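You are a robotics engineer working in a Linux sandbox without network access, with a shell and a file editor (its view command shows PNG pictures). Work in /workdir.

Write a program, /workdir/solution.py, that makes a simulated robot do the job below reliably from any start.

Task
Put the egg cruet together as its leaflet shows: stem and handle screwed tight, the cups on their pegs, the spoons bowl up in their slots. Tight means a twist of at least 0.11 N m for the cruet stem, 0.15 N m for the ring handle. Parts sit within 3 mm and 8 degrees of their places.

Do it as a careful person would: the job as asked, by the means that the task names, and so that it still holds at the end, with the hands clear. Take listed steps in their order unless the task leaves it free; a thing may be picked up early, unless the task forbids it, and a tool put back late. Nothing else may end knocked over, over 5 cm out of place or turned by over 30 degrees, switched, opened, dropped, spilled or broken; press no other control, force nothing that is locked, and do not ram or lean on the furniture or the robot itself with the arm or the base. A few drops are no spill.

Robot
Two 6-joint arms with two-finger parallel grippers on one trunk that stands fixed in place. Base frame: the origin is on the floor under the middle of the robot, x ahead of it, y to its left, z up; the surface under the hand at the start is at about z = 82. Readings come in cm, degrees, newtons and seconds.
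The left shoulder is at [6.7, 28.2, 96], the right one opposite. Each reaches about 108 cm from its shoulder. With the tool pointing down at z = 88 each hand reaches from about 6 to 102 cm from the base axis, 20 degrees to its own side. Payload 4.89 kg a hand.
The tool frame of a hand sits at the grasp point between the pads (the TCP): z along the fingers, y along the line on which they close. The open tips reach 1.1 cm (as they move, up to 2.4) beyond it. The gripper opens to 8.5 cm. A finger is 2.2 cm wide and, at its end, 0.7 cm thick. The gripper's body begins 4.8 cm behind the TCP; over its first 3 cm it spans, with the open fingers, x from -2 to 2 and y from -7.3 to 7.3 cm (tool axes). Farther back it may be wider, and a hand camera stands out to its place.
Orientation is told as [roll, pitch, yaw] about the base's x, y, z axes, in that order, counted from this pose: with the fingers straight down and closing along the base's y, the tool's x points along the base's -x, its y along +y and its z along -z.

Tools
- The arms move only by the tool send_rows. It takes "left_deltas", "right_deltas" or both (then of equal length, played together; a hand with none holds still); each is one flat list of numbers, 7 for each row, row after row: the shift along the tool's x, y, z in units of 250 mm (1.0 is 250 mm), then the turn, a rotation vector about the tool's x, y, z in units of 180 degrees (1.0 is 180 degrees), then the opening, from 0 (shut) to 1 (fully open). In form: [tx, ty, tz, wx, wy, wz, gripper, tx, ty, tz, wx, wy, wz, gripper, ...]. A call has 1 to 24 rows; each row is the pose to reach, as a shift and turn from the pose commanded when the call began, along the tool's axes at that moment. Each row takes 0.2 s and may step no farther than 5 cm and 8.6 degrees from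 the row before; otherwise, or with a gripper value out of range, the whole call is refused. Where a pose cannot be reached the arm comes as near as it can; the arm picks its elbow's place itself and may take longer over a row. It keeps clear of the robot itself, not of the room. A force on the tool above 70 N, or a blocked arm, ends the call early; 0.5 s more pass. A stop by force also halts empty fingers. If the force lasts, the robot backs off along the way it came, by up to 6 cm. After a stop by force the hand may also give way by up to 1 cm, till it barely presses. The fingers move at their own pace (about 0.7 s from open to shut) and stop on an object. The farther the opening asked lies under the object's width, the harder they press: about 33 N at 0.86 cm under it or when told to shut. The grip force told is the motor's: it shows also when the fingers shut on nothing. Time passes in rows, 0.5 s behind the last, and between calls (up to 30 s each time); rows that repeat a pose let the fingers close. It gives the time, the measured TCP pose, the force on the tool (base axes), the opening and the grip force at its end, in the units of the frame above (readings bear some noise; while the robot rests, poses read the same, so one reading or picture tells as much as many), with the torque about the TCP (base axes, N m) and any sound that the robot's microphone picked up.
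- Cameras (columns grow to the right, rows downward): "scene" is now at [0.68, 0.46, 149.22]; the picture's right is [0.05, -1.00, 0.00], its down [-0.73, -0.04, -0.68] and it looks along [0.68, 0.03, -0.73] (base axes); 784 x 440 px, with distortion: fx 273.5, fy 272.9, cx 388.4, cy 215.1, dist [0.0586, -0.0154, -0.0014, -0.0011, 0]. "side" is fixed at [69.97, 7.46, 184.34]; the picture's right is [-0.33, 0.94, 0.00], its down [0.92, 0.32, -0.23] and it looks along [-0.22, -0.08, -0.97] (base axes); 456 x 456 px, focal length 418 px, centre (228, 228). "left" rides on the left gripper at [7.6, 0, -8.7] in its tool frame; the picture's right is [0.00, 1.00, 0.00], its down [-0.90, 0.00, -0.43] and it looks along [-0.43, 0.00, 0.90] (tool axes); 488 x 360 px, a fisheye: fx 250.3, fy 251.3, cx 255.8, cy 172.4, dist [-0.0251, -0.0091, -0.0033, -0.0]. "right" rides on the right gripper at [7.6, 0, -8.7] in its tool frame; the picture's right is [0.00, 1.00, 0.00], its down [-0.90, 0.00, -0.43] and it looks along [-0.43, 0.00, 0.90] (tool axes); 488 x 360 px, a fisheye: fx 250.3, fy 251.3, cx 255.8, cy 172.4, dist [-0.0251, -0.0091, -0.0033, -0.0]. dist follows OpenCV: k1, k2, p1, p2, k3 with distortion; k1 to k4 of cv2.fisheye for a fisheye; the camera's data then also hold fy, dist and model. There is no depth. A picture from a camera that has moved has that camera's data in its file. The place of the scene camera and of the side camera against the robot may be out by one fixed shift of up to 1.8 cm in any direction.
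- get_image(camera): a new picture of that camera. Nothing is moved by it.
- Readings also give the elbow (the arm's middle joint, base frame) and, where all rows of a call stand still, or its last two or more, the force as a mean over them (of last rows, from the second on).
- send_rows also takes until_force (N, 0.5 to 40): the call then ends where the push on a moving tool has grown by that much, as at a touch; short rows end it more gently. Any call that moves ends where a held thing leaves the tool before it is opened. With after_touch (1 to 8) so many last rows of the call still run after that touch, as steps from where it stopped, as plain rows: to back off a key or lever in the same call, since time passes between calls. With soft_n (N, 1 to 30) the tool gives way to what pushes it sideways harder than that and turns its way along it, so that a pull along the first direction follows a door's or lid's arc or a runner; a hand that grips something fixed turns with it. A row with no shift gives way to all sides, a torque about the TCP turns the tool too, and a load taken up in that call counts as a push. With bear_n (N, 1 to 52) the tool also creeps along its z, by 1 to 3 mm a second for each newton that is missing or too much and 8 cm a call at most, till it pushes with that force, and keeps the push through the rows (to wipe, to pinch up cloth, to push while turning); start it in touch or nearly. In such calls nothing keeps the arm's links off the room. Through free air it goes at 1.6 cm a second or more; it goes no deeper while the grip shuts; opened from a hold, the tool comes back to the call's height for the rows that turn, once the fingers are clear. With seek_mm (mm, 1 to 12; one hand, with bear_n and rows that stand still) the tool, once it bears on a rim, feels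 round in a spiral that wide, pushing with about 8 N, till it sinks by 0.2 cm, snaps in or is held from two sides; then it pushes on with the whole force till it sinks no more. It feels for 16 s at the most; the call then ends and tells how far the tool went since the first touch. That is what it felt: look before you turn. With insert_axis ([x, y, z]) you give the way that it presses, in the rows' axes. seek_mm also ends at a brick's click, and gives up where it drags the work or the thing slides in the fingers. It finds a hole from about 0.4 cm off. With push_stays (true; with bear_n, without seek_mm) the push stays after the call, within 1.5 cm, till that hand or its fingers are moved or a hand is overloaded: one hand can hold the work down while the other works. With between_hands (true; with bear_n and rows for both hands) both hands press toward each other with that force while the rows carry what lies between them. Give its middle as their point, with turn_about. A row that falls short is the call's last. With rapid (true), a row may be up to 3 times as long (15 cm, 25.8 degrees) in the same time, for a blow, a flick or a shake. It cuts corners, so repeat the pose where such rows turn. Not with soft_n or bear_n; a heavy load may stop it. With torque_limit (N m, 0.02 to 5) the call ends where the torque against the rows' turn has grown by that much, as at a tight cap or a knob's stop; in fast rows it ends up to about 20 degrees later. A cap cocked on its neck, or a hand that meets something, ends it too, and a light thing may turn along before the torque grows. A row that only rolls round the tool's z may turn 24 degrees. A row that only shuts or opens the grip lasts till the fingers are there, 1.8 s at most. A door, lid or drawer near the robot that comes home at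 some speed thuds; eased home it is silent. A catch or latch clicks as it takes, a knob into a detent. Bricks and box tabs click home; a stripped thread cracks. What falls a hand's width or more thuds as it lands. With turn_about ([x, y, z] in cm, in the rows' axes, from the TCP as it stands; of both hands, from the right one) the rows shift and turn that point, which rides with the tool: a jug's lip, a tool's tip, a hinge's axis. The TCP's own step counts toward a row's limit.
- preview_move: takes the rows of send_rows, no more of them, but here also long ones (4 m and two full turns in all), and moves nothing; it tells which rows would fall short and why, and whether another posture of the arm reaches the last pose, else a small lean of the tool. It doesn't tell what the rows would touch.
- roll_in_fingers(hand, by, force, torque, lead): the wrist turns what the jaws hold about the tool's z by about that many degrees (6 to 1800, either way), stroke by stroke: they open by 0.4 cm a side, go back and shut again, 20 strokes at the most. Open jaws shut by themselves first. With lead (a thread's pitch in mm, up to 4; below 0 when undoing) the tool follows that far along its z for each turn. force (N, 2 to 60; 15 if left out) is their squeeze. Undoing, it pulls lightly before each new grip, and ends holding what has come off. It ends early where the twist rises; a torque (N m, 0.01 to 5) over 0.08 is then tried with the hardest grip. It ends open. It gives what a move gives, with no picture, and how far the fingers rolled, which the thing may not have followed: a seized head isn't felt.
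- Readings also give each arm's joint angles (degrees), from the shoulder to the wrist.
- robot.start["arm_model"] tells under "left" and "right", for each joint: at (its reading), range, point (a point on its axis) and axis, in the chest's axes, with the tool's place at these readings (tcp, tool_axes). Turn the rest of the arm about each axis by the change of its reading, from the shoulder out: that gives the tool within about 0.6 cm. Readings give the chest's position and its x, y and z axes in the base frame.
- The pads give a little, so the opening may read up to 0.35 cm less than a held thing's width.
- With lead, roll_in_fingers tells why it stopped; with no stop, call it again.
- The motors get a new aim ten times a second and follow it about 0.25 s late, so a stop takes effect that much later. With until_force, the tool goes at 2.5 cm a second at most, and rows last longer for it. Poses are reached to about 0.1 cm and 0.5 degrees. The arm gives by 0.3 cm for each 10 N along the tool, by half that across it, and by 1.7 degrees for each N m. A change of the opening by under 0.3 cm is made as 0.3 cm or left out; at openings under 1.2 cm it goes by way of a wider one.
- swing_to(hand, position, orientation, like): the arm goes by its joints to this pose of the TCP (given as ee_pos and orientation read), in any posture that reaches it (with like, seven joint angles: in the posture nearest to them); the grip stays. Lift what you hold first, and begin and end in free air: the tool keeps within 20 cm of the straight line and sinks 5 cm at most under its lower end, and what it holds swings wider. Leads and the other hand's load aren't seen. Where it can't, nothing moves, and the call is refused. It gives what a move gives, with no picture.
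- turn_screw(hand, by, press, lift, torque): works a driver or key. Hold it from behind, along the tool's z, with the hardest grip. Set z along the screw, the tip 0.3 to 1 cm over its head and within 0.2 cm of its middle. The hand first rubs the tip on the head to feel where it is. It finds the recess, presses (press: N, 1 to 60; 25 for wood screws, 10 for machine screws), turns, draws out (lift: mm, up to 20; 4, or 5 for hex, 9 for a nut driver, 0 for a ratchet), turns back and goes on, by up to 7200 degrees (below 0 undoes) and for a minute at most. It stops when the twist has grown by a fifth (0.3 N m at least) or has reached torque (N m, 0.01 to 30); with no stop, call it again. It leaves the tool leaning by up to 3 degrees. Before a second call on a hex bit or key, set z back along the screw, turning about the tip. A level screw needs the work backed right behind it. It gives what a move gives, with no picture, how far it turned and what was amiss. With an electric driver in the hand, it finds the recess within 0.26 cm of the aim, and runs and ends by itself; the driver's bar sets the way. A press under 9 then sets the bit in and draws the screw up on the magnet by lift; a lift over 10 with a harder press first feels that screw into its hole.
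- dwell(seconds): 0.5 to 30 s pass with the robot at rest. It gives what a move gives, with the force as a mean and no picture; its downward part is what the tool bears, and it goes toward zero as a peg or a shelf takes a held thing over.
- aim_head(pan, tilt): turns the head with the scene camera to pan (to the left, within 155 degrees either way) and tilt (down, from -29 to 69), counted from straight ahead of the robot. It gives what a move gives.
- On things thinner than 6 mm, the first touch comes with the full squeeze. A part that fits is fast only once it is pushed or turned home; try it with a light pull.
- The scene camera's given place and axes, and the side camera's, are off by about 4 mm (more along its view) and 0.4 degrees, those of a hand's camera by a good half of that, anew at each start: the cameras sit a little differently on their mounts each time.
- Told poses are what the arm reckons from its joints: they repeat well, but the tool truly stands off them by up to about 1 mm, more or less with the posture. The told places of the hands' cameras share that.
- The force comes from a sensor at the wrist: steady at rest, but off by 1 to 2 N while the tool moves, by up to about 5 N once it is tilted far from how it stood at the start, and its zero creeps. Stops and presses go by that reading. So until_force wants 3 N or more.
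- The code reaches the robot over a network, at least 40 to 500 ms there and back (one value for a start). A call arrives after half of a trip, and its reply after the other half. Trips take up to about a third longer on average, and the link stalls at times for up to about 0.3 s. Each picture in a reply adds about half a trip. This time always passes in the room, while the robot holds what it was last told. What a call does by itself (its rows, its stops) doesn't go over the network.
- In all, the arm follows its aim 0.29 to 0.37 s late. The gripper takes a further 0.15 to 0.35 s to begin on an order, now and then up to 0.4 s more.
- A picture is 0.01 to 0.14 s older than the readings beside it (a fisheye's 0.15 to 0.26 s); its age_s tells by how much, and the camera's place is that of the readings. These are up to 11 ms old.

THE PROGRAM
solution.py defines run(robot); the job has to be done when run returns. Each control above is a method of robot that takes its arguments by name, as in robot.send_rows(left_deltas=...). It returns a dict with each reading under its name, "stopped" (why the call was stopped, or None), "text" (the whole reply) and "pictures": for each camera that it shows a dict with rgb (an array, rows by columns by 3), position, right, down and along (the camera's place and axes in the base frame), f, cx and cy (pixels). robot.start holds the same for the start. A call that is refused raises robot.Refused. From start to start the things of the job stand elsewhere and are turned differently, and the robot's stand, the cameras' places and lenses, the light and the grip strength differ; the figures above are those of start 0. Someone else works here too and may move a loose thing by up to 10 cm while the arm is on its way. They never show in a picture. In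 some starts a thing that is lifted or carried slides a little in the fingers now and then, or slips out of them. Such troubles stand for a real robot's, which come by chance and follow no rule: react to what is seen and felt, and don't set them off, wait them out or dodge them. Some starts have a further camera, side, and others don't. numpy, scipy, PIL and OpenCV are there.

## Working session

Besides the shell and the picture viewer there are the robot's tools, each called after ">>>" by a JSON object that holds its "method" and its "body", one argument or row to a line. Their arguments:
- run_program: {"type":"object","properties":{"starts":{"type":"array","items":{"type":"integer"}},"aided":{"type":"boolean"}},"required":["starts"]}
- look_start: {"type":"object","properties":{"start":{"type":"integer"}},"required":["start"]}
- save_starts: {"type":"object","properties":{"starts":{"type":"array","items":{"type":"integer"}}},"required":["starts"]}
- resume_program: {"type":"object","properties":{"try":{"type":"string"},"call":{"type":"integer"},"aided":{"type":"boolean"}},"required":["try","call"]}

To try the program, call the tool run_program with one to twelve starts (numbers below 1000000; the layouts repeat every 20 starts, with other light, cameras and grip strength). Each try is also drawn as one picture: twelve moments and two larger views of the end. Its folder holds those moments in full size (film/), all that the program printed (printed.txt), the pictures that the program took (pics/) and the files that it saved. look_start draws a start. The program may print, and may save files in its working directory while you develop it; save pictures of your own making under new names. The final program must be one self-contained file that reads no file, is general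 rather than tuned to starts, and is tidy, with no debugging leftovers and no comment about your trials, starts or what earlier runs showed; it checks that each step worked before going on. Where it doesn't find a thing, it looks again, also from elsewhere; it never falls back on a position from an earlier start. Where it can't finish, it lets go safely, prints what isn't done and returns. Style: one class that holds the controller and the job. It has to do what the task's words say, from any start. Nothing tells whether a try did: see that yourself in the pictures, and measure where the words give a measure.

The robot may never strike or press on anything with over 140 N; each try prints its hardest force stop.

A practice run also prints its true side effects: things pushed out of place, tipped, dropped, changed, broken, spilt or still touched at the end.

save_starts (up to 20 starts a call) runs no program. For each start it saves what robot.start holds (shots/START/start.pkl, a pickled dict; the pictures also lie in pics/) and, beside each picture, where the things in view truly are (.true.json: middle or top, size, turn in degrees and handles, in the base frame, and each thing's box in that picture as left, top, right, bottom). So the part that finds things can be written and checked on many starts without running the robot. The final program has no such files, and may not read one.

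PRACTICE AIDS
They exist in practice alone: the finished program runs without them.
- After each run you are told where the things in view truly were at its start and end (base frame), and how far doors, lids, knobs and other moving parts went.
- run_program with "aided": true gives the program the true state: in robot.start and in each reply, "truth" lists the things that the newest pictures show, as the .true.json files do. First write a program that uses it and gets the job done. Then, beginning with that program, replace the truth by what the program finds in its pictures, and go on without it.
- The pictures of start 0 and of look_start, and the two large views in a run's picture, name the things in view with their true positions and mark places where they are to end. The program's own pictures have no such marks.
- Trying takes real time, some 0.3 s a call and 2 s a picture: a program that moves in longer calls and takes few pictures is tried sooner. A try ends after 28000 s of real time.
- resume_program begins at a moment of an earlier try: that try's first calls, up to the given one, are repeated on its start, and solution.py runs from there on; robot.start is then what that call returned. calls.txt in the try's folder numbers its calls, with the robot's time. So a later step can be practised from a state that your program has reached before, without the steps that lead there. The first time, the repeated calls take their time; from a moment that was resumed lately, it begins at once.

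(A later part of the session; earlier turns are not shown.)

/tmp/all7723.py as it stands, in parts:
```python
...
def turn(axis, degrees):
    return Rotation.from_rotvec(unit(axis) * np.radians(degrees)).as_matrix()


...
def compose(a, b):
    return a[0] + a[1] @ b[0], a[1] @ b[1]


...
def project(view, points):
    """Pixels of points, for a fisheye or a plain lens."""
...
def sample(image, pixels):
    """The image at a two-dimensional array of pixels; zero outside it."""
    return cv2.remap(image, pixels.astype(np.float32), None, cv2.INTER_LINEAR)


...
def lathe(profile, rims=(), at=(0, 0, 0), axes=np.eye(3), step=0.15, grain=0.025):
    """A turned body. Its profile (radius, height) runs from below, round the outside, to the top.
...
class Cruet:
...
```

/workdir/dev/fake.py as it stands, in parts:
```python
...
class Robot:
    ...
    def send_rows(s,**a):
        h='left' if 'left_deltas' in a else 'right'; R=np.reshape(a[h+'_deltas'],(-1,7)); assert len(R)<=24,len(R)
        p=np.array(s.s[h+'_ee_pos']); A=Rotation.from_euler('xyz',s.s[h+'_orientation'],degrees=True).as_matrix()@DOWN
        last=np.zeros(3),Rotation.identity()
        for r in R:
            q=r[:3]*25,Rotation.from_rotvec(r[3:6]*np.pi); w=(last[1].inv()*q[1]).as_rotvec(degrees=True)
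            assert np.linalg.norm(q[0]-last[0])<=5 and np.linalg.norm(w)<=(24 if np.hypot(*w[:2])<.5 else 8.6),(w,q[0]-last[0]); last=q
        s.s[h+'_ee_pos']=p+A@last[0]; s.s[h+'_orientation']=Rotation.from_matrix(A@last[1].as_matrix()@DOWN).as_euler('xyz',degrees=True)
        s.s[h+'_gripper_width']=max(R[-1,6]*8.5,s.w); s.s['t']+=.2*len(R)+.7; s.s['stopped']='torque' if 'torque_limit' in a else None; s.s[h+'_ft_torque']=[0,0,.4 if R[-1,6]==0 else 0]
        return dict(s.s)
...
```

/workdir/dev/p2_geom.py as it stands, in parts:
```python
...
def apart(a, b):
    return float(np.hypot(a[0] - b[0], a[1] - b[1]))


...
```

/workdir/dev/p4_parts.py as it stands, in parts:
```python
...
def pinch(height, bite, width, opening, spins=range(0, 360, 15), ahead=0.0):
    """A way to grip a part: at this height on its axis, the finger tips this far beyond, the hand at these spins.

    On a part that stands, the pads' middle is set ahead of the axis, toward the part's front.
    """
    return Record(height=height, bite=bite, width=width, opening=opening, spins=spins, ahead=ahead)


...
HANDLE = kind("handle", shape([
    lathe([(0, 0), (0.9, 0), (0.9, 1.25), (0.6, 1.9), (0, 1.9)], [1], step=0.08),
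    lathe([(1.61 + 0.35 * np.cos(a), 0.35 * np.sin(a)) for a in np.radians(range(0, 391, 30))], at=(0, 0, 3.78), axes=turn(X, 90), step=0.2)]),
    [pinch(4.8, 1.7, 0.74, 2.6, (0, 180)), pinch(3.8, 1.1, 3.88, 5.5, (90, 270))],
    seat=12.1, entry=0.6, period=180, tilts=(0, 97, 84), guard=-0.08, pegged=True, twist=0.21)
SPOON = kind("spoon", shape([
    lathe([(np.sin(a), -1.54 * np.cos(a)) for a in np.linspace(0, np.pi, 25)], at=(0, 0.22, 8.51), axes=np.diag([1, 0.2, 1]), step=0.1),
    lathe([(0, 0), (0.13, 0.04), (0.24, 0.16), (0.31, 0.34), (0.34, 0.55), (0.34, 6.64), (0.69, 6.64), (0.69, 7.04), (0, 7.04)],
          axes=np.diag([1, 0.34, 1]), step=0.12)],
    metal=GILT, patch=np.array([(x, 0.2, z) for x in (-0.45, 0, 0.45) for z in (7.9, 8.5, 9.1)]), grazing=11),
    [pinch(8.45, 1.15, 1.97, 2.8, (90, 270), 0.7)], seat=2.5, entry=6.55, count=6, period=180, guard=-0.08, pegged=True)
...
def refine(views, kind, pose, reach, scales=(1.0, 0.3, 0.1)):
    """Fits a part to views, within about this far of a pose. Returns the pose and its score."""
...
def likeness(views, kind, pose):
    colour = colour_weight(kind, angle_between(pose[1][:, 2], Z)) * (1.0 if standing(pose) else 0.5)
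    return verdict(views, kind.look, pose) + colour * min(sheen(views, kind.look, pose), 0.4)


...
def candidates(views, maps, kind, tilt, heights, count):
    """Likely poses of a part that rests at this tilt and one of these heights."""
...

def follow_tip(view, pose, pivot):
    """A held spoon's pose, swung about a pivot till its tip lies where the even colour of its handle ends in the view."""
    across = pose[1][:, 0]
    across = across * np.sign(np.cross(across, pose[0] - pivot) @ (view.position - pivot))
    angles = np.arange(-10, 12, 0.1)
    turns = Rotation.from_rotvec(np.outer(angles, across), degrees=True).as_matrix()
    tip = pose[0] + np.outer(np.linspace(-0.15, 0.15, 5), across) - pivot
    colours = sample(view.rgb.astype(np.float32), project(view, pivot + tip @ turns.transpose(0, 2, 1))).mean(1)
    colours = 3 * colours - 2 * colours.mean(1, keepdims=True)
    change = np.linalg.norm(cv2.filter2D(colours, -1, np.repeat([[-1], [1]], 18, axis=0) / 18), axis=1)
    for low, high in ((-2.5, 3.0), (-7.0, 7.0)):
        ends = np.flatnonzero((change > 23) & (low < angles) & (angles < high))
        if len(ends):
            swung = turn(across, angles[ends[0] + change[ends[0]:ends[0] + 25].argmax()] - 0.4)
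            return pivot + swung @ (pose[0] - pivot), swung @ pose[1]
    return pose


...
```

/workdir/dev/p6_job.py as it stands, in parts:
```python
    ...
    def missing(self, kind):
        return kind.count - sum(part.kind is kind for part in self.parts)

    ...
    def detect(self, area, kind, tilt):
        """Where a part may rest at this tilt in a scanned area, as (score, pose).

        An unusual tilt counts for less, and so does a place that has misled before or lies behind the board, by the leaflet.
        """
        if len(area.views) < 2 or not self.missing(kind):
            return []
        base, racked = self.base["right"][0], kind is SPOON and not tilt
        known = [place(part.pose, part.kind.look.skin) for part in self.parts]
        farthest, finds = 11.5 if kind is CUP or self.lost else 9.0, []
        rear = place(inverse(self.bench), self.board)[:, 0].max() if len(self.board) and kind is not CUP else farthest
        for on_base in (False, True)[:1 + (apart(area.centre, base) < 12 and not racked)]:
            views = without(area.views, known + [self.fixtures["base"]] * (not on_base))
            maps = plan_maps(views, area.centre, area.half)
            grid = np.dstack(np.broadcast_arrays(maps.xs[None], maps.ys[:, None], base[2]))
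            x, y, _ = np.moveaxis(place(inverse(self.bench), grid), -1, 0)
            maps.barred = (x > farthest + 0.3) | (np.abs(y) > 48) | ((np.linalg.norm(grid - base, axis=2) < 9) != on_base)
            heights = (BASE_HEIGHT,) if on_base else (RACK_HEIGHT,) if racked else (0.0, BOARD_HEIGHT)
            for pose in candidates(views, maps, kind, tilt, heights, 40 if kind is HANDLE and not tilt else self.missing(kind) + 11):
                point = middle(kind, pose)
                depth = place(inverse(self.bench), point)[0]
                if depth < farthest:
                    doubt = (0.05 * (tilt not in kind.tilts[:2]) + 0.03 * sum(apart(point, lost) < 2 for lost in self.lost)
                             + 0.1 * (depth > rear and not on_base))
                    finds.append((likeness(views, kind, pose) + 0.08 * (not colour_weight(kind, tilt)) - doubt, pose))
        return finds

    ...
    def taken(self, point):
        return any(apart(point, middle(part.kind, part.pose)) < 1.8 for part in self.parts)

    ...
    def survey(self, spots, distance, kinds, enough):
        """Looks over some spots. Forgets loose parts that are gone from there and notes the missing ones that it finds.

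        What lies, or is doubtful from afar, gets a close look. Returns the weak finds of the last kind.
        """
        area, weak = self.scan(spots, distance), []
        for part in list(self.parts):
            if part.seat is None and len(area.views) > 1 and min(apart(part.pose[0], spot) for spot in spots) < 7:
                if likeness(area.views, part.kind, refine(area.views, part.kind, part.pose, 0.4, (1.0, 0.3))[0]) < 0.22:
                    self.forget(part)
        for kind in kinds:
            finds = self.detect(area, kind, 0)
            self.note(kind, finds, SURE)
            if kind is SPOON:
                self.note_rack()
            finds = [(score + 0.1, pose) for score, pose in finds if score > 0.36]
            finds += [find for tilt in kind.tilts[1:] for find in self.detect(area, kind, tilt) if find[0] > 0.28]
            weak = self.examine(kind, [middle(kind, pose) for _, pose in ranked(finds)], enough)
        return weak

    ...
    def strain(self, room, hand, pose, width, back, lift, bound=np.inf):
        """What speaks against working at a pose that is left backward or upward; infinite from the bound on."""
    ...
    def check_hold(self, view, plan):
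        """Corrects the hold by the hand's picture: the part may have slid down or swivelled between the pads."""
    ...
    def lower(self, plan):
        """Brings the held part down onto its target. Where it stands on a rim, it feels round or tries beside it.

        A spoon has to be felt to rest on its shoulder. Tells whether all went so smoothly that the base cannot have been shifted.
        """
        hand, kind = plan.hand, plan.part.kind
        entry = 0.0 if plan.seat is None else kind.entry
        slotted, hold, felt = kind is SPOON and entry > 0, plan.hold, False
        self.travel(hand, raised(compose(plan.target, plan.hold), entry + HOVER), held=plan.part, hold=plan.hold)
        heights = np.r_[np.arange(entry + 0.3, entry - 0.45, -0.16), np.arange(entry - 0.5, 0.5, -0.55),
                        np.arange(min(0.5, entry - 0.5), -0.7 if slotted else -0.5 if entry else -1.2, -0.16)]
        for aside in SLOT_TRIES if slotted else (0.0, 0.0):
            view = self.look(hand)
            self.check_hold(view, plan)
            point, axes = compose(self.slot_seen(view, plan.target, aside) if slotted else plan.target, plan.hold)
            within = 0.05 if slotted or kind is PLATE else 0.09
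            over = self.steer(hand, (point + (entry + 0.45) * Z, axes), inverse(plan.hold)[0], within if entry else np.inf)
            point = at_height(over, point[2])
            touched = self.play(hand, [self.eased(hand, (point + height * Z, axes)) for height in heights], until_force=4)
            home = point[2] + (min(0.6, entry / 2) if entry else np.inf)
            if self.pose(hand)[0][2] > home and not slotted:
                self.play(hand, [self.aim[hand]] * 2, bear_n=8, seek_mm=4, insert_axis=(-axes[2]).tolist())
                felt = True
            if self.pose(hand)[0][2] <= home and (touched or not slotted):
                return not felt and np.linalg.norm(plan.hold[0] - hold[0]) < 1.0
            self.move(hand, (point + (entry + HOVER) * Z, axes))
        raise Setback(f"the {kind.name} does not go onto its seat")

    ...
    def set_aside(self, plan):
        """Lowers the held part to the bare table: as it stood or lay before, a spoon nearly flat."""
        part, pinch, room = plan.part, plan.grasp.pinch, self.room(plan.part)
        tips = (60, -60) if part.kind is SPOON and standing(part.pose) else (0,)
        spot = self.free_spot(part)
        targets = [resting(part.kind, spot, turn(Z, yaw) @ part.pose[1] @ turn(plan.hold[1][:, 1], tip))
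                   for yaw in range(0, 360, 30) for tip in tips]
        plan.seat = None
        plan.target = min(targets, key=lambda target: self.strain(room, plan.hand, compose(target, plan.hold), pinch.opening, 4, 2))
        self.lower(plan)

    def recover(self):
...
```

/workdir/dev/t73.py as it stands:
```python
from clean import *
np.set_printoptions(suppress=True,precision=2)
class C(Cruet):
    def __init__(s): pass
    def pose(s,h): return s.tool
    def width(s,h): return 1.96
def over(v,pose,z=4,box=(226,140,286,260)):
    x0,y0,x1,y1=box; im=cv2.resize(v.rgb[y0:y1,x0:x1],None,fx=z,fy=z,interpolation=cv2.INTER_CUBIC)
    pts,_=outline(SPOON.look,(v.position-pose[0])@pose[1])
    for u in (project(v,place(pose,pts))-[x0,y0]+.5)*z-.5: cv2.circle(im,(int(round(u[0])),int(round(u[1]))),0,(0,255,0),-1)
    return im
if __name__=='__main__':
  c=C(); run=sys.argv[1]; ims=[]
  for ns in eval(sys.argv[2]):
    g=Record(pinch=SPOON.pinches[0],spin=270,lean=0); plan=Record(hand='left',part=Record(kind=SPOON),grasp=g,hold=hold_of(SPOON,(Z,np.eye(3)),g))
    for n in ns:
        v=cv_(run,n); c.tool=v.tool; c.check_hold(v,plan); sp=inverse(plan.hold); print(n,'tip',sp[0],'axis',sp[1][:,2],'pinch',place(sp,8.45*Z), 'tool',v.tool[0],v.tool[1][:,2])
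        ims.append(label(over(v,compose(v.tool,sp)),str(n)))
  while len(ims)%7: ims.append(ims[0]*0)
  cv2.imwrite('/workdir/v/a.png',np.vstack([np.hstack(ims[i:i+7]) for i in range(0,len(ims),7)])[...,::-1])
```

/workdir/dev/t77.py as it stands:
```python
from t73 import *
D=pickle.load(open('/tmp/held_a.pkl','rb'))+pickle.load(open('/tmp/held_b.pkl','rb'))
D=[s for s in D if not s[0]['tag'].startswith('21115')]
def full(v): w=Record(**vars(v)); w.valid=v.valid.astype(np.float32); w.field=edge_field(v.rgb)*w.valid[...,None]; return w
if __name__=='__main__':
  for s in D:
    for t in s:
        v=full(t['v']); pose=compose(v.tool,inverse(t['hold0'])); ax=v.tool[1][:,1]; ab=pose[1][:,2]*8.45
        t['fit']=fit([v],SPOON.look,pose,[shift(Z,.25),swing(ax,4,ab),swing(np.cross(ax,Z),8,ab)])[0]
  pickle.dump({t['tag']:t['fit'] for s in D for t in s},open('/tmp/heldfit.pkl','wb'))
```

```bash
cd /workdir/dev; cat p5_arm.py
```

```text
class Setback(Exception):
    """A step did not go as planned; the job can go on after a new look."""


class Cruet:
    def __init__(self, robot):
        self.robot = robot
        self.state = dict(robot.start)
        self.opening = dict.fromkeys(HANDS, FULL_WIDTH)
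        self.aim = {hand: self.pose(hand) for hand in HANDS}
        self.told, self.mount, self.base = {}, {}, {}
        self.busy = None
        self.bench = None
        self.fixtures, self.board = {}, np.zeros((0, 3))
        self.parts = []
        self.held = None
        self.lost, self.sought = [], 0
        self.skew = 0.0
        self.tried = []

    # ------------------------------------------------------------ moving

    def call(self, control, **arguments):
        try:
            reply = getattr(self.robot, control)(**arguments)
        except self.robot.Refused as refusal:
            raise Setback(f"{control} was refused: {refusal}") from refusal
        self.state.update(reply)
        return reply

    def reading(self, hand, name):
        return np.array(self.state[f"{hand}_{name}"], float)

    def width(self, hand):
        return float(self.reading(hand, "gripper_width"))

    def pose(self, hand):
        turned = Rotation.from_euler("xyz", self.reading(hand, "orientation"), degrees=True)
        return self.reading(hand, "ee_pos"), turned.as_matrix() @ DOWN

    def eased(self, hand, pose):
        """The pose, leaned toward the shoulder about the finger tips or their load's foot where the arm is nearly stretched."""
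        point = place(pose, inverse(self.held.hold)[0] if self.held else 2 * Z)
        lean = turn(np.cross(Z, SHOULDER[hand] - point), np.clip(2.0 * (1.0 - posture(hand, pose).spare), 0, 8))
        return point + lean @ (pose[0] - point), lean @ pose[1]

    def play(self, hand, poses, **options):
        """Sends poses as rows and keeps track of the pose commanded. Tells whether one of the given stops ended them."""
        point, axes = self.aim[hand]
        rows = [[*((p - point) @ axes / 25), *(Rotation.from_matrix(axes.T @ a).as_rotvec() / np.pi),
                 self.opening[hand] / FULL_WIDTH] for p, a in poses]
        stopped = self.call("send_rows", **{hand + "_deltas": np.ravel(rows).tolist()}, **options)["stopped"]
        aim, reached = poses[-1], self.pose(hand)
        if "bear_n" in options or "on the row's line" in (stopped or ""):
            way = axes[:, 2] if "bear_n" in options else unit(aim[0] - [(point,), *poses][-2][0])
            aim = aim[0] + way * ((reached[0] - aim[0]) @ way), aim[1]
        astray = np.linalg.norm(reached[0] - aim[0]) > 0.8 or not np.allclose(reached[1], aim[1], atol=0.06)
        self.aim[hand] = reached if astray or (stopped and "on the row's line" not in stopped) else aim
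        if stopped and (not options or "left the tool" in stopped):
            raise Setback(stopped)
        return bool(stopped)

    def move(self, hand, *goals, step=4.5, swivel=7.5, **options):
        """Goes straight from goal to goal. Tells whether one of the given stops ended the move."""
        poses = [self.aim[hand]]
        for goal in (self.eased(hand, goal) for goal in goals):
            poses += between(hand, poses[-1], goal, step, swivel) + [goal] * (not options)
        return any(self.play(hand, poses[first:first + 24], **options) for first in range(1, len(poses), 24))

    def steer(self, hand, goal, tip, within):
        """Brings a point that rides with the tool right over its place. Returns where the TCP was sent for that.

        The joints stick, so each correction is a hop.
        """
        point, axes = goal
        hop = 0.8 * Z + 0.4 * heading(posture(hand, goal).pan + 90)
        self.move(hand, goal, step=1.0)
        for _ in range(3):
            error = flat(place(goal, tip) - place(self.pose(hand), tip))
            if np.linalg.norm(error) < within:
                break
            point = point + 0.8 * error
            self.play(hand, [self.eased(hand, (point + off, axes)) for off in (hop, hop, 0.4 * Z, 0, 0)])
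        return point

    def grip(self, hand, width):
        self.opening[hand] = width
        self.play(hand, [self.aim[hand]])
        return self.width(hand)

    def room(self, without=None, board=False):
        """All that stands in the way, as points; on request also the board, if the part left out rests below its top."""
        clouds = [place(part.pose, part.kind.look.skin) for part in self.parts if part is not without]
        if board and bottom(without.kind, without.pose) < TABLE + BOARD_HEIGHT / 2:
            clouds.append(self.board)
        return cKDTree(np.vstack([self.fence(), *self.fixtures.values(), *clouds]))

    def fence(self):
        """The bounds of the work place: the bench is taken behind the parts and beyond the board.

        Where a part lies by the leaflet, the hand may go as far as that, which leans back.
        """
        if self.bench is None:
            return np.zeros((1, 3))
        known = np.vstack([np.zeros((1, 3))] + [place(compose(inverse(self.bench), part.pose), part.kind.look.skin)
                                                for part in self.parts])
        wall = []
        for y in np.arange(-60.0, 60.0):
            x = max(9.5, known[np.abs(known[:, 1] - y) < 7, 0].max(initial=0) + 0.6)
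            x, sheer = (12.0, 0) if x > 9.5 and -28 < y < 16 else (x, 9)
            wall += [(x + (0.5 * z if z > sheer else 0), y, z) for z in range(30)]
        return place(self.bench, np.array(wall + [(x, y, 5) for x in range(-16, 10) for y in range(45, 60)]))

    def clearance(self, room, hand, pose, width, load=None):
        """How near the hand, its wrist and its load (points in the tool's frame) come to anything.

        The end of the arm's reach, and what the load would meet after a slide in the fingers, count as fairly near.
        """
        arm = posture(hand, pose)
        if not (-3.3 < arm.spare < 64 and -58 < arm.pan * SIDE[hand] < 80 and arm.joints[1, 0] > 14
                and 31 < arm.bend < 149 and abs(arm.roll) < 174.5):
            return -1.0
        near = room.data[room.query_ball_point(backed(pose, 8)[0], 14)]
        gaps = [gripper_gap(place(inverse(pose), near), width), room.query(arm.joints)[0].min() - 7.0,
                arm.joints[:, 2].min() - 8.0 - TABLE, place(pose, CAMERA)[2] - 4.0 - TABLE, 2.0 + 0.5 * arm.spare]
        if load is not None:
            held, slid = (min(room.query(points, distance_upper_bound=3.0)[0].min(), points[:, 2].min() - TABLE - 0.9)
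                          for points in (place(pose, load), place(raised(pose, -HOVER), load)))
            gaps += [held, 1.1 + 0.6 * max(slid, 0.0)]
        return min(gaps)

    def ways(self, hand, start, goal):
        """Ways between two poses, as their corners: straight, over things, round the cruet or round the front of it all."""
        yield [start, goal]
        for out, into in ((0, 0), (7, 0), (0, 7), (7, 7)):
            ends = backed(start, out), backed(goal, into)
            low, high = sorted(point[2] for point, _ in ends)
            for height in (*np.arange(low + 4, high - 2, 6), *(high + np.array([0, 2.5, 5, 8, 12, 17, 23]))):
                tops = [(at_height(point, max(point[2], height)), axes) for point, axes in ends]
                yield [start, ends[0], *tops, ends[1], goal]
                if self.bench is not None:
                    cruet, across = at_height(self.base["right"][0], height), unit(np.cross(Z, goal[0] - start[0]))
                    passing = min(between(hand, *tops, 1.5, 8.0), key=lambda pose: apart(pose[0], cruet))[1]
                    for side in (-7, 7):
                        yield [start, ends[0], tops[0], (cruet + side * across, passing), tops[1], ends[1], goal]
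                    ahead = self.bench[1][:, 0]
                    front = [(point - ahead * max((point - self.bench[0]) @ ahead + 19, 0), axes) for point, axes in tops]
                    yield [start, ends[0], tops[0], *front, tops[1], ends[1], goal]

    def route(self, hand, goal, room, width, load=None):
        """The corners of a short and clear way to a goal, or None."""
        start = self.aim[hand]
        least = min(1.0, *(self.clearance(room, hand, pose, width, load) - 0.1 for pose in (start, goal)))
        best, best_cost, gaps = None, np.inf, {}
        for way in self.ways(hand, start, goal):
            legs = [(a, b) for a, b in zip(way, way[1:])
                    if np.linalg.norm(a[0] - b[0]) > 0.2 or not np.allclose(a[1], b[1], atol=0.01)] or [(start, goal)]
            cost = sum(np.linalg.norm(a[0] - b[0]) + 3 for a, b in legs)
            for pose in (pose for a, b in legs for pose in between(hand, a, b, 1.5, 8.0)):
                if cost >= best_cost:
                    break
                key = np.round(np.r_[pose[0], 30 * pose[1].ravel()], 1).tobytes()
                if key not in gaps:
                    gaps[key] = self.clearance(room, hand, pose, width, load)
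                gap = gaps[key]
                cost += 12 * max(0.0, 2.0 - gap) + 150 * max(0.0, least - gap) if gap >= min(least, 0.25) else np.inf
            if cost < best_cost:
                best, best_cost = [b for a, b in legs], cost
        return best

    def travel(self, hand, goal, opening=None, held=None, hold=None):
        """Goes to a goal by a clear way, with the fingers going to this opening or with a part in this hold."""
        if self.busy != hand:
            other = HANDS[1 - HANDS.index(hand)]
            self.busy = other
            self.park(other)
            self.busy = hand
        width = max(self.width(hand), opening or 0.0)
        load = place(inverse(hold), held.kind.look.skin[::3]) if held else None
        way = self.route(hand, goal, self.room(held), width, load)
        if way is None:
            raise Setback(f"no clear way for the {hand} hand")
        self.opening[hand] = opening or self.opening[hand]
        for corners, within in ((way, 0.4), ([goal], 1.0)):
            self.move(hand, *corners)
            self.aim[hand] = halfway(self.aim[hand], self.pose(hand))  # a stop leaves the commanded pose a little unsure
            if np.linalg.norm(self.pose(hand)[0] - self.eased(hand, goal)[0]) < within:
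                return
        raise Setback(f"the {hand} hand fell short")

    def park(self, hand):
        self.travel(hand, (SHOULDER[hand] + [36, 18 * SIDE[hand], 16], pointing(0)))

    # ------------------------------------------------------------ looking

    def look(self, hand):
        """A picture of a hand's camera, at the camera's true place, with the gripper left out."""
        view = make_view(self.call("get_image", camera=hand)["pictures"][hand])
        point, axes = self.pose(hand)
        told = self.told.setdefault(hand, compose(inverse((point, axes)), (view.position, view.axes)))
        tool = point, view.axes @ told[1].T
        if hand not in self.mount or self.mount[hand].share < 0.7:
            self.calibrate(hand, moved(view, *told))
        mount = self.mount[hand]
        view = moved(view, *compose(tool, (mount.position, mount.axes)))
        return masked(view, open_area(mount, self.width(hand)))

    def calibrate(self, hand, view):
        if self.width(hand) > FULL_WIDTH - 0.1:
            mount, mount.share = calibrate_mount(view)
            if hand not in self.mount or mount.share > self.mount[hand].share:
                self.mount[hand] = mount

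    def observe(self, hand, spot, distance, yaws, opening=FULL_WIDTH):
        """Pictures of a spot from about this far, from those of these sides that the hand can get to."""
        room, views = self.room(), []
        for yaw in yaws:
            for lean, extra in ((0, 0), (0, 4), (12, 0), (12, 4), (0, 8), (25, 4), (12, 9), (25, 10), (35, 8)):
                axes = pointing(yaw, lean)
                pose = spot - axes @ (CAMERA + (distance + extra) * GAZE), axes
                if posture(hand, pose).spare > 1.5 and self.clearance(room, hand, pose, opening) > 2.0:
                    self.travel(hand, pose, opening)
                    views.append(self.look(hand))
                    break
        return views

    def find_base(self):
        """Finds the base with the head's camera, then measures it with each hand."""
        pan, tilt = self.state["head pan, tilt"]
        for aside in (0, 20, -20, 45, -45):
            if aside:
                self.call("aim_head", pan=pan + aside, tilt=tilt)
            scene = make_view(self.call("get_image", camera="scene")["pictures"]["scene"])
            maps = plan_maps([scene], (68, 0), (42, 65), 0.3)
            found = [fit([scene], BASE_DISC, pose, [shift(X, 0.6), shift(Y, 0.6)], (1.0, 0.3))
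                     for pose in search(maps, BASE_DISC, [(TABLE + BASE_HEIGHT, np.eye(3))], 3, 6)]
            (point, _), score = max(found, key=lambda candidate: candidate[1])
            if score > 0.3 and all(self.measure_base(hand, point) for hand in ("right", "left")):
                return
        raise Setback("the base is not to be seen")

    def measure_base(self, hand, near):
        self.observe(hand, at_height(near - 22 * X, TABLE), 30, [0])
        pose = locate_base(self.observe(hand, near, 26, [-60, 0, 60]), BASE, (near, np.eye(3)))
        if pose:
            self.base[hand] = pose
            self.fixtures["base"] = place(pose, BASE.skin)
            self.bench = at_height(pose[0], TABLE), turn(Z, wrap(bearing(pose[1][:, 0]) - 30, 60))
        return bool(pose)
```

View /workdir/v/a.png

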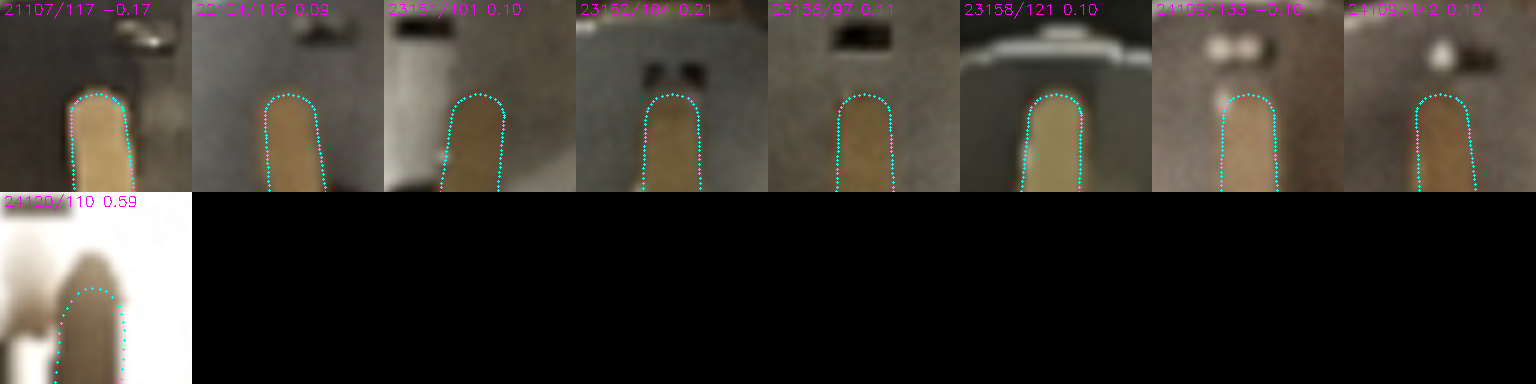

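```bash
cd /workdir/dev; cat t85.py; awk 'length>128 {print FILENAME": "FNR": "length}' p*.py; python3 - <<'E'
import numpy as np
for entry,slotted in ((6.55,True),(4.0,False),(2.4,False),(1.0,False),(0.8,False),(0.6,False),(0,False)):
    heights = np.r_[np.arange(entry + 0.3, entry - 0.45, -0.16), np.arange(entry - 0.5, 0.5, -0.55),
                        np.arange(min(0.5, entry - 0.5), -0.7 if slotted else -0.5 if entry else -1.2, -0.16)]
    print(entry,len(heights),np.round(heights[-3:],2))
E
```

```text
from t77 import *
c=C(); E=[]; OK=[]; ims=[]
for s in D:
    plan=Record(hand='left',part=Record(kind=SPOON,pose=(Z,np.eye(3) if s[0]['tag'] not in ('24120/110','23156/128') else turn(X,90))),grasp=Record(pinch=SPOON.pinches[0]),hold=s[0]['hold0']); xs=[]
    for t in s:
        v=full(t['v']); c.tool=v.tool; c.check_hold(v,plan); p=compose(v.tool,inverse(plan.hold)); p0=compose(v.tool,inverse(t['hold0'])); fw=p0[1][:,1]*np.sign(p0[1][:,1]@(v.position-p0[0]))
        xs.append((p[0]-p0[0])@fw)
        if t['ok'] and t['tip'] is not None:
            OK.append((p[0]-t['tip'])@fw)
            if abs(OK[-1])>.09: ims.append(label(draw(v,SPOON.look,p,half=16,size=192,centre=p[0]),t['tag']+' %.2f'%OK[-1]))
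    if len(s)>3 or np.ptp(xs)>.15: print(s[0]['tag'],' '.join('%+.0f'%(100*x) for x in xs))
print(np.percentile(OK,[0,1,5,25,50,75,95,99,100]),len(ims))
while len(ims)%8: ims.append(ims[0]*0)
cv2.imwrite('/workdir/v/a.png',np.vstack([np.hstack(ims[i:i+8]) for i in range(0,min(len(ims),24),8)])[...,::-1])
p4_parts.py: 51: 143
p4_parts.py: 55: 136
p6_job.py: 46: 133
p6_job.py: 79: 129
p6_job.py: 442: 130
p6_job.py: 544: 132
6.55 24 [-0.3  -0.46 -0.62]
4.0 18 [-0.14 -0.3  -0.46]
2.4 15 [-0.14 -0.3  -0.46]
1.0 12 [-0.14 -0.3  -0.46]
0.8 10 [-0.02 -0.18 -0.34]
0.6 9 [-0.06 -0.22 -0.38]
0 10 [-0.82 -0.98 -1.14]
```

```bash
cd /workdir/dev; cat > t86.py <<'E'
from t77 import *
import t77
c=C()
G=Cruet.check_hold.__globals__
old=G['follow_tip']
def ft(view,pose,pivot):
    across = pose[1][:, 0]
    across = across * np.sign(np.cross(across, pose[0] - pivot) @ (view.position - pivot))
    angles = np.arange(-10, 12, 0.1)
    turns = Rotation.from_rotvec(np.outer(angles, across), degrees=True).as_matrix()
    tip = pose[0] + np.outer(np.linspace(-0.15, 0.15, 5), across) - pivot
    colours = sample(view.rgb.astype(np.float32), project(view, pivot + tip @ turns.transpose(0, 2, 1))).mean(1)
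    colours = 3 * colours - 2 * colours.mean(1, keepdims=True)
    change = np.linalg.norm(cv2.filter2D(colours, -1, np.repeat([[-1], [1]], 18, axis=0) / 18), axis=1)
    print(' '.join('%.0f'%x for x in change[::5]))
    return old(view,pose,pivot)
G['follow_tip']=ft
for s in D:
    if s[0]['tag'] not in ('24120/110','23152/104'): continue
    plan=Record(hand='left',part=Record(kind=SPOON,pose=(Z,np.eye(3) if s[0]['tag'] not in ('24120/110','23156/128') else turn(X,90))),grasp=Record(pinch=SPOON.pinches[0]),hold=s[0]['hold0']); xs=[]
    print(s[0]['tag'],len(s))
    for t in s:
        v=full(t['v']); c.tool=v.tool; c.check_hold(v,plan)
E
python3 t86.py
```

```text
24120/110 1
0 3 6 8 10 10 10 10 10 10 10 9 9 8 8 9 9 11 12 14 16 18 20 21 23 24 25 26 27 29 35 42 51 60 72 85 96 100 92 74 51 30 15 6
```

```bash
cd /workdir/dev; python3 t85.py > /tmp/o1.txt; cp p4_parts.py /tmp/p4.bak; python3 - <<'E'
s=open('p4_parts.py').read()
s=s.replace("""            swung = turn(across, angles[ends[0] + change[ends[0]:ends[0] + 25].argmax()] - 0.4)
""","""            end = ends[0] + change[ends[0]:ends[0] + 25].argmax()
            swung = turn(across, angles[end + np.argmax(np.diff(change[end:]) < 0)] - 0.4)
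""")
open('p4_parts.py','w').write(s)
E
python3 t85.py > /tmp/o2.txt; diff /tmp/o1.txt /tmp/o2.txt; tail -1 /tmp/o2.txt
```

```text
3a4
> 21112/97 +5 +26 +9
5,7c6,8
< 22124/100 +7 +3 +17 +6 +19 +15 +35 +17
< 23152/99 +4 +2 -2 +0 -3 +14
< 23156/101 +13 +7 -1 +6 +4 +20 +11 +13 +16 +13 +22 +15 +23 +11 +28
---
> 22124/100 +7 +3 +17 +6 +19 +33 +42 +18
> 23152/99 +4 +2 -2 +0 -3 +17
> 23156/101 +13 +7 -1 +6 +4 +20 +11 +13 +16 +13 +25 +14 +23 +12 +49
9,12c10,13
< 23157/88 +5 +6 -7 -1
< 23158/116 +12 +17 +18 +19 +19 +13
< 23158/125 +5 +2 +20 +11
< 24109/137 +4 -4 -6 +14 -0 +1
---
> 23157/88 +5 +6 +0 +0
> 23158/116 +12 +30 +19 +33 +31 +13
> 23158/125 +5 +19 +20 +10
> 24109/137 +4 -4 +17 +13 -0 +0
14,17c15,18
< 25205/444 +3 +12 +20 +9 +29 +31 +32 +37 +52 +27 +22 +28 +43 +50 +42
< 25206/493 +11 +6 +0 +7 +7 +3
< 25206/536 +5 +1 +21 +20 +21 +6 +10 +4 +8 +7 +7 +8 +4
< 25209/436 +9 +5 +16 +4 +5 +23
---
> 25205/444 +3 +12 +25 +9 +40 +44 +41 +50 +55 +38 +23 +29 +43 +49 +43
> 25206/493 +11 +6 +0 +7 +7 +9
> 25206/536 +5 +1 +30 +28 +21 +34 +25 +4 +7 +6 +7 +9 +5
> 25209/436 +9 +5 +30 +6 +6 +29
20c21
< [-0.17 -0.06 -0.04 -0.02  0.    0.02  0.05  0.1   0.59] 9
---
> [-0.17 -0.06 -0.04 -0.02  0.    0.02  0.06  0.1   1.16] 8
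[-0.17 -0.06 -0.04 -0.02  0.    0.02  0.06  0.1   1.16] 8
```

```bash
cd /workdir/dev; cp /tmp/p4.bak p4_parts.py; python3 - <<'E'
s=open('p4_parts.py').read()
a="""    lathe([(1.61 + 0.35 * np.cos(a), 0.35 * np.sin(a)) for a in np.radians(range(0, 391, 30))], at=(0, 0, 3.78), axes=turn(X, 90), step=0.2)]),
"""
b="""    lathe([(1.61 + 0.35 * np.cos(a), 0.35 * np.sin(a)) for a in np.radians(range(0, 391, 30))],
          at=(0, 0, 3.78), axes=turn(X, 90), step=0.2)]),
"""
assert a in s; s=s.replace(a,b)
a="""    lathe([(np.sin(a), -1.54 * np.cos(a)) for a in np.linspace(0, np.pi, 25)], at=(0, 0.22, 8.51), axes=np.diag([1, 0.2, 1]), step=0.1),
"""
b="""    lathe([(np.sin(a), -1.54 * np.cos(a)) for a in np.linspace(0, np.pi, 25)],
          at=(0, 0.22, 8.51), axes=np.diag([1, 0.2, 1]), step=0.1),
"""
assert a in s; s=s.replace(a,b)
open('p4_parts.py','w').write(s)
s=open('p6_job.py').read()
for a,b in [("""        An unusual tilt counts for less, and so does a place that has misled before or lies behind the board, by the leaflet.
""","""        An unusual tilt counts for less, and so does a place that has misled before or lies behind the board.
"""),
("""            for pose in candidates(views, maps, kind, tilt, heights, 40 if kind is HANDLE and not tilt else self.missing(kind) + 11):
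""","""            count = 40 if kind is HANDLE and not tilt else self.missing(kind) + 11
            for pose in candidates(views, maps, kind, tilt, heights, count):
"""),
("""                if likeness(area.views, part.kind, refine(area.views, part.kind, part.pose, 0.4, (1.0, 0.3))[0]) < 0.22:
""","""                pose = refine(area.views, part.kind, part.pose, 0.4, (1.0, 0.3))[0]
                if likeness(area.views, part.kind, pose) < 0.22:
"""),
("""        A spoon has to be felt to rest on its shoulder. Tells whether all went so smoothly that the base cannot have been shifted.
""","""        A spoon has to be felt to rest on its shoulder. Tells whether all went so smoothly that the base cannot have been
        shifted.
"""),
("""        plan.target = min(targets, key=lambda target: self.strain(room, plan.hand, compose(target, plan.hold), pinch.opening, 4, 2))
""","""        plan.target = min(targets, key=lambda target: self.strain(
            room, plan.hand, compose(target, plan.hold), pinch.opening, 4, 2))
""")]:
    assert a in s,a; s=s.replace(a,b)
open('p6_job.py','w').write(s)
s=open('fake.py').read()
s=s.replace("s.s['stopped']='torque' if 'torque_limit' in a else None;","s.s['stopped']='torque' if 'torque_limit' in a else 'touch' if a.get('until_force')==4 and len(R)==24 else None;")
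open('fake.py','w').write(s)
E
awk 'length>126 {print FILENAME": "FNR": "length}' p*.py; export OMP_NUM_THREADS=1; python3 fake.py 021_start116 019_start105
```

```text
p4_parts.py: 58: 128
p5_arm.py: 44: 128
p6_job.py: 80: 129
116 455s cpu 24 (59,-23)y-3 h64|Sr|ha_r c9|ha*r c14|Sr|r0|r0|r5|r0|l5|r0
105 453s cpu 26 (61,-7)y3 h63|Sl|RAKE handle l [-4.5  0.   0. ] yaw 28|ha*l c13|Sl|l0|l0|l0|l0|r5|l0
```

```bash
cd /workdir/dev; python3 - <<'E'
s=open('p6_job.py').read()
a="""Takes a close look at these places, one by one, while a part of this kind is missing. Returns the weak finds."""
print(s.split('\n')[79])
print(open('p5_arm.py').read().split('\n')[43])
print(open('p4_parts.py').read().split('\n')[57])
E
cat dbg.py dbg2.py | head -150; ls ../runs | tail -30
```

```text
            if self.missing(kind) and len(seen) < 4 and not self.taken(point) and all(apart(point, other) > 5 for other in seen):
        """The pose, leaned toward the shoulder about the finger tips or their load's foot where the arm is nearly stretched."""
    lathe([(0, 0), (0.13, 0.04), (0.24, 0.16), (0.31, 0.34), (0.34, 0.55), (0.34, 6.64), (0.69, 6.64), (0.69, 7.04), (0, 7.04)],


# ---------------------------------------------------------------- DEV ONLY
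import pickle, traceback, time, functools
np.set_printoptions(suppress=True, precision=2, linewidth=220)
_log = open('log.txt', 'w')
_depth = [0]; _n = [0]


def log(*a):
    print(' ' * _depth[0] + ' '.join(str(x) for x in a), file=_log, flush=True)


def brief(v):
    if isinstance(v, tuple) and len(v) == 2 and isinstance(v[1], np.ndarray) and v[1].shape == (3, 3):
        return '<%s z%s x%s>' % (v[0], v[1][:, 2], v[1][:, 0])
    if isinstance(v, Record):
        if hasattr(v, 'rgb'): return 'view%s' % getattr(v, 'n', '')
        if hasattr(v, 'kind') and hasattr(v, 'pose'): return '%s@%s' % (v.kind.name, brief(v.pose))
        if hasattr(v, 'name'): return v.name
        return '{' + ' '.join('%s=%s' % (k, brief(x)) for k, x in vars(v).items()) + '}'
    if isinstance(v, (list, tuple)): return '[' + ','.join(brief(x) for x in v[:6]) + (',..%d' % len(v) if len(v) > 6 else '') + ']'
    if isinstance(v, float): return '%.2f' % v
    if isinstance(v, np.ndarray) and v.size > 9: return 'array'
    return str(v)[:90]


def _trace(name):
    f = getattr(Cruet, name)
    def g(self, *a, **k):
        log('>', name, 't=%.0f' % self.state['t'], *map(brief, a), *('%s=%s' % (x, brief(y)) for x, y in k.items())); _depth[0] += 1
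        try:
            r = f(self, *a, **k)
        except Exception as e:
            log('!!', name, type(e).__name__, str(e)[:200])
            if not isinstance(e, Setback) and not hasattr(e, 'seen'): e.seen = 1; log(traceback.format_exc())
            raise
        finally:
            _depth[0] -= 1
        if r is not None: log(' =', brief(r))
        return r
    setattr(Cruet, name, g)


def _wrap():
    call, look = Cruet.call, Cruet.look
    def call2(self, control, **a):
        r = call(self, control, **a)
        h = next((k[:-7] for k in a if k.endswith('_deltas')), None)
        if h:
            o = {k: v for k, v in a.items() if not k.endswith('_deltas')}
            log('. t=%.1f %s n=%d %s' % (r['t'], h[0], len(a[h + '_deltas']) // 7, o or ''), r[h + '_ee_pos'], r[h + '_orientation'], 'F', r[h + '_wrist_force'], 'Tz', r[h + '_ft_torque'][2], 'w', r[h + '_gripper_width'], ('STOP ' + r['stopped'][:150]) if r['stopped'] else '')
        for l in r['text'].split('\n'):
            if any(w in l.lower() for w in ('thud', 'crack', 'click', 'sound', 'short', 'first touch')): log('. TEXT', l[:200])
        return r
    def look2(self, hand):
        v = look(self, hand); _n[0] += 1; v.n = _n[0]
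        d = {k: x for k, x in vars(v).items() if k not in ('field', 'valid', 'tints')}
        d.update(valid=np.packbits(v.valid > 0.5), tool=self.pose(hand), hand=hand, truth=self.state.get('truth'), t=self.state['t'], width=self.state[hand + '_gripper_width'])
        d['rgb'] = cv2.imencode('.png', v.rgb)[1]
        pickle.dump(d, open('v%03d.pkl' % v.n, 'wb')); log('. view', v.n, hand, 'share %.2f' % self.mount[hand].share if v.n < 12 else '')
        return v
    Cruet.call, Cruet.look = call2, look2
    for name, f in list(vars(Cruet).items()):
        if callable(f) and name not in QUIET and not name.startswith('_'): _trace(name)
    global fit
    fit0 = fit
    def fit(views, part, pose, freedoms, scales=(1.0, 0.3, 0.1)):
        r = fit0(views, part, pose, freedoms, scales)
        if len(scales) > 2: log('. fit', brief(views), brief(r[0]), 'moved', r[0][0] - pose[0], 'score %.2f' % r[1], match(views, part, r[0])[0])
        return r


QUIET = {'ways', 'eased', 'width', 'likeliest', 'call', 'reading', 'pose', 'play', 'move', 'grip', 'room', 'fence', 'clearance', 'route', 'look', 'calibrate', 'strain', 'seats', 'travel', 'park', 'missing', 'spot', 'lift', 'undone', 'stands', 'free_spot', 'advance', 'observe', 'detect', 'confirm', 'check_hold', 'seated', 'taken', 'nearer_hand', 'holds', 'scan', 'note', 'choose', 'plan', 'shown', 'note_rack', 'twist'}
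_wrap()


# ---------------------------------------------------------------- DEV ONLY: truth
NAMES = {'stem': 'cruet stem', 'cup': 'plated egg cup', 'plate': 'slotted spoon plate', 'collar': 'gilt collar', 'handle': 'ring handle', 'spoon': 'egg spoon'}
CAP = 1500; _me = []


def true_of(self, kind, pose, tag):
    ts = [t for t in self.state.get('truth') or [] if t['name'] == NAMES[kind.name]]
    if ts:
        m = middle(kind, pose); t = min(ts, key=lambda t: np.linalg.norm(m - t['centre']))
        log('. TRUE', tag, kind.name, 'true-model', t['centre'] - m, 'tilt %s/%.0f yaw %s/%.0f' % (t['tilt'], angle_between(pose[1][:, 2], Z), t['yaw'], bearing(pose[1][:, 0])))


def _wrap2():
    global shown
    shown0 = shown
    confirm, check, assemble, note, twist, inspect, advance = Cruet.confirm, Cruet.check_hold, Cruet.assemble, Cruet.note, Cruet.twist, Cruet.inspect, Cruet.advance
    call = Cruet.call
    def call2(self, control, **a):
        if self.state['t'] > CAP: raise TimeoutError
        return call(self, control, **a)
    Cruet.call = call2
    def confirm2(self, views, part, reach):
        try:
            pose = confirm(self, views, part, reach)
        except Setback:
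            true_of(self, part.kind, part.pose, 'lost'); raise
        log('. likeness %.2f last %.2f' % (likeness(views, part.kind, pose), likeness(views[-1:], part.kind, pose)))
        true_of(self, part.kind, pose, 'confirm'); return pose
    def check2(self, view, plan):
        hold = plan.hold
        pickle.dump((plan.part.kind.name, vars(plan.grasp.pinch), hold), open('h%03d.pkl' % _n[0], 'wb'))
        true_of(self, plan.part.kind, compose(self.pose(plan.hand), inverse(hold)), 'hold0')
        check(self, view, plan)
        if plan.hold is not hold: true_of(self, plan.part.kind, compose(self.pose(plan.hand), inverse(plan.hold)), 'hold1')
    def note2(self, kind, finds, enough):
        n = len(self.parts); r = note(self, kind, finds, enough)
        ts = [t for t in (self.robot.start.get('truth') or []) + (self.state.get('truth') or []) if t['name'] == NAMES[kind.name]]
        off = lambda pose: min([np.linalg.norm(middle(kind, pose) - t['centre']) for t in ts], default=-1)
        for p in self.parts[n:]:
            log('. found %.2f' % next(s for s, q in finds if q is p.pose), 'off %.2f' % off(p.pose), brief(p))
        rest = sorted(((s, q) for s, q in finds if not self.taken(middle(kind, q))), key=lambda f: -f[0])[:1]
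        for s, q in rest: log('. next %s %.2f off %.2f' % (kind.name, s, off(q)), brief(q))
        return r
    def shown2(views, part):
        if not views: return False
        pose = refine(views, part.kind, part.pose, 0.2, (1.0, 0.3))[0]
        log('. shown', part.kind.name, part.seat, np.array([likeness([view], part.kind, pose) for view in views]))
        true_of(_me[0], part.kind, part.pose, 'shown')
        return shown0(views, part)
    def twist2(self, hand, count):
        r = twist(self, hand, count); log('. twist %.3f' % r); return r
    def inspect2(self):
        before = self.base['right']; inspect(self); after = self.base['right']
        t = next((t for t in self.state.get('truth') or [] if 'base' in t['name']), None)
        log('. base moved', after[0] - before[0], 'turned %.1f' % bearing((before[1].T @ after[1])[:, 0]), t and 'true-model %s yaw %.1f' % ((t['centre'] - after[0])[:2], wrap(t['yaw'] - bearing(after[1][:, 0]), 60)))
    def assemble2(self):
        pickle.dump(self.robot.start.get('truth'), open('truth.pkl', 'wb'))
        _me.append(self)
        try:
            assemble(self)
        except TimeoutError:
            print('CAP', [k.name for k in self.undone()], len(self.seated(SPOON)))
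        except Exception as e:
            print('CRASH', repr(e)[:100])
        print('t=%.0f' % self.state['t'])
    Cruet.confirm, Cruet.check_hold, Cruet.assemble, Cruet.note, shown, Cruet.twist, Cruet.inspect = confirm2, check2, assemble2, note2, shown2, twist2, inspect2


_wrap2()


def _wrap3():
    stock = Cruet.take_stock
023_start151
023_start152
023_start153
023_start154
023_start156
023_start157
023_start158
023_start159
024_start102
024_start109
024_start110
024_start112
024_start115
024_start117
024_start120
024_start122
024_start129
024_start97
025_start200
025_start201
025_start202
025_start203
025_start204
025_start205
025_start206
025_start207
025_start208
025_start209
025_start210
025_start211
```

```bash
cd /workdir/runs; cat 02[23]_*/log.txt | grep -E "n=2[34] \{'until_force': 4\}" | awk '{print ($0 ~ /STOP/) ? "stop":"nostop"}' | sort | uniq -c; grep -E "n=2[34] \{'until_force': 4\}" 02[23]_*/log.txt | grep -v STOP | cut -c1-200 | head -20
```

```text
    202 stop
```

```bash
cd /workdir/runs; cat 025_start206/printed.txt; for i in 025_*; do echo $i $(tail -1 $i/calls.txt | cut -c1-60); done
```

```text
Setback: no way to take the spoon
Setback: no way to take the spoon
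Setback: no way to take the spoon
Setback: no way to take the spoon
Setback: no way to take the spoon
Setback: the spoon is not where it was
Setback: no way to take the spoon
Setback: no way to take the spoon
Setback: no way to take the spoon
Setback: the spoon is not where it was
Setback: no way to take the spoon
Setback: the spoon is not where it was
Not done: spoon.
025_start200 454 1095.6 s send_rows
025_start201 479 993.2 s send_rows
025_start202 575 1122.0 s send_rows
025_start203 504 1114.8 s send_rows
025_start204 474 973.5 s send_rows
025_start205 547 1137.6 s send_rows
025_start206 2364 6078.6 s send_rows
025_start207 499 1071.7 s send_rows
025_start208 458 949.7 s send_rows
025_start209 486 1051.5 s send_rows
025_start210 446 932.6 s send_rows
025_start211 513 1043.8 s send_rows
```

```bash
cd /workdir/dev; python3 - <<'E'
s=open('p6_job.py').read()
a="""            if self.missing(kind) and len(seen) < 4 and not self.taken(point) and all(apart(point, other) > 5 for other in seen):
"""
b="""            fresh = not self.taken(point) and all(apart(point, other) > 5 for other in seen)
            if fresh and self.missing(kind) and len(seen) < 4:
"""
assert a in s; open('p6_job.py','w').write(s.replace(a,b))
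s=open('p5_arm.py').read()
a="about the finger tips or their load's foot where the arm is nearly stretched."
b="about the finger tips or their load's foot if the arm is nearly straight."
assert a in s; open('p5_arm.py','w').write(s.replace(a,b))
s=open('p4_parts.py').read()
a="""    lathe([(0, 0), (0.13, 0.04), (0.24, 0.16), (0.31, 0.34), (0.34, 0.55), (0.34, 6.64), (0.69, 6.64), (0.69, 7.04), (0, 7.04)],
          axes=np.diag([1, 0.34, 1]), step=0.12)],"""
b="""    lathe([(0, 0), (0.13, 0.04), (0.24, 0.16), (0.31, 0.34), (0.34, 0.55), (0.34, 6.64), (0.69, 6.64), (0.69, 7.04),
           (0, 7.04)], axes=np.diag([1, 0.34, 1]), step=0.12)],"""
assert a in s; open('p4_parts.py','w').write(s.replace(a,b))
E
./mk.sh p1_head.py p2_geom.py p3_shape.py p4_parts.py p5_arm.py p6_job.py; python3 names.py; python3 -m py_compile ../solution.py && echo ok; mkdir -p bak026; cp p*.py ../solution.py bak026/; OMP_NUM_THREADS=1 python3 fake.py 021_start116
```

```text
ok
116 456s cpu 22 (59,-23)y-3 h12|Sr|ha_r c9|ha*r c14|Sr|r0|r0|r5|r0|l5|r0
```

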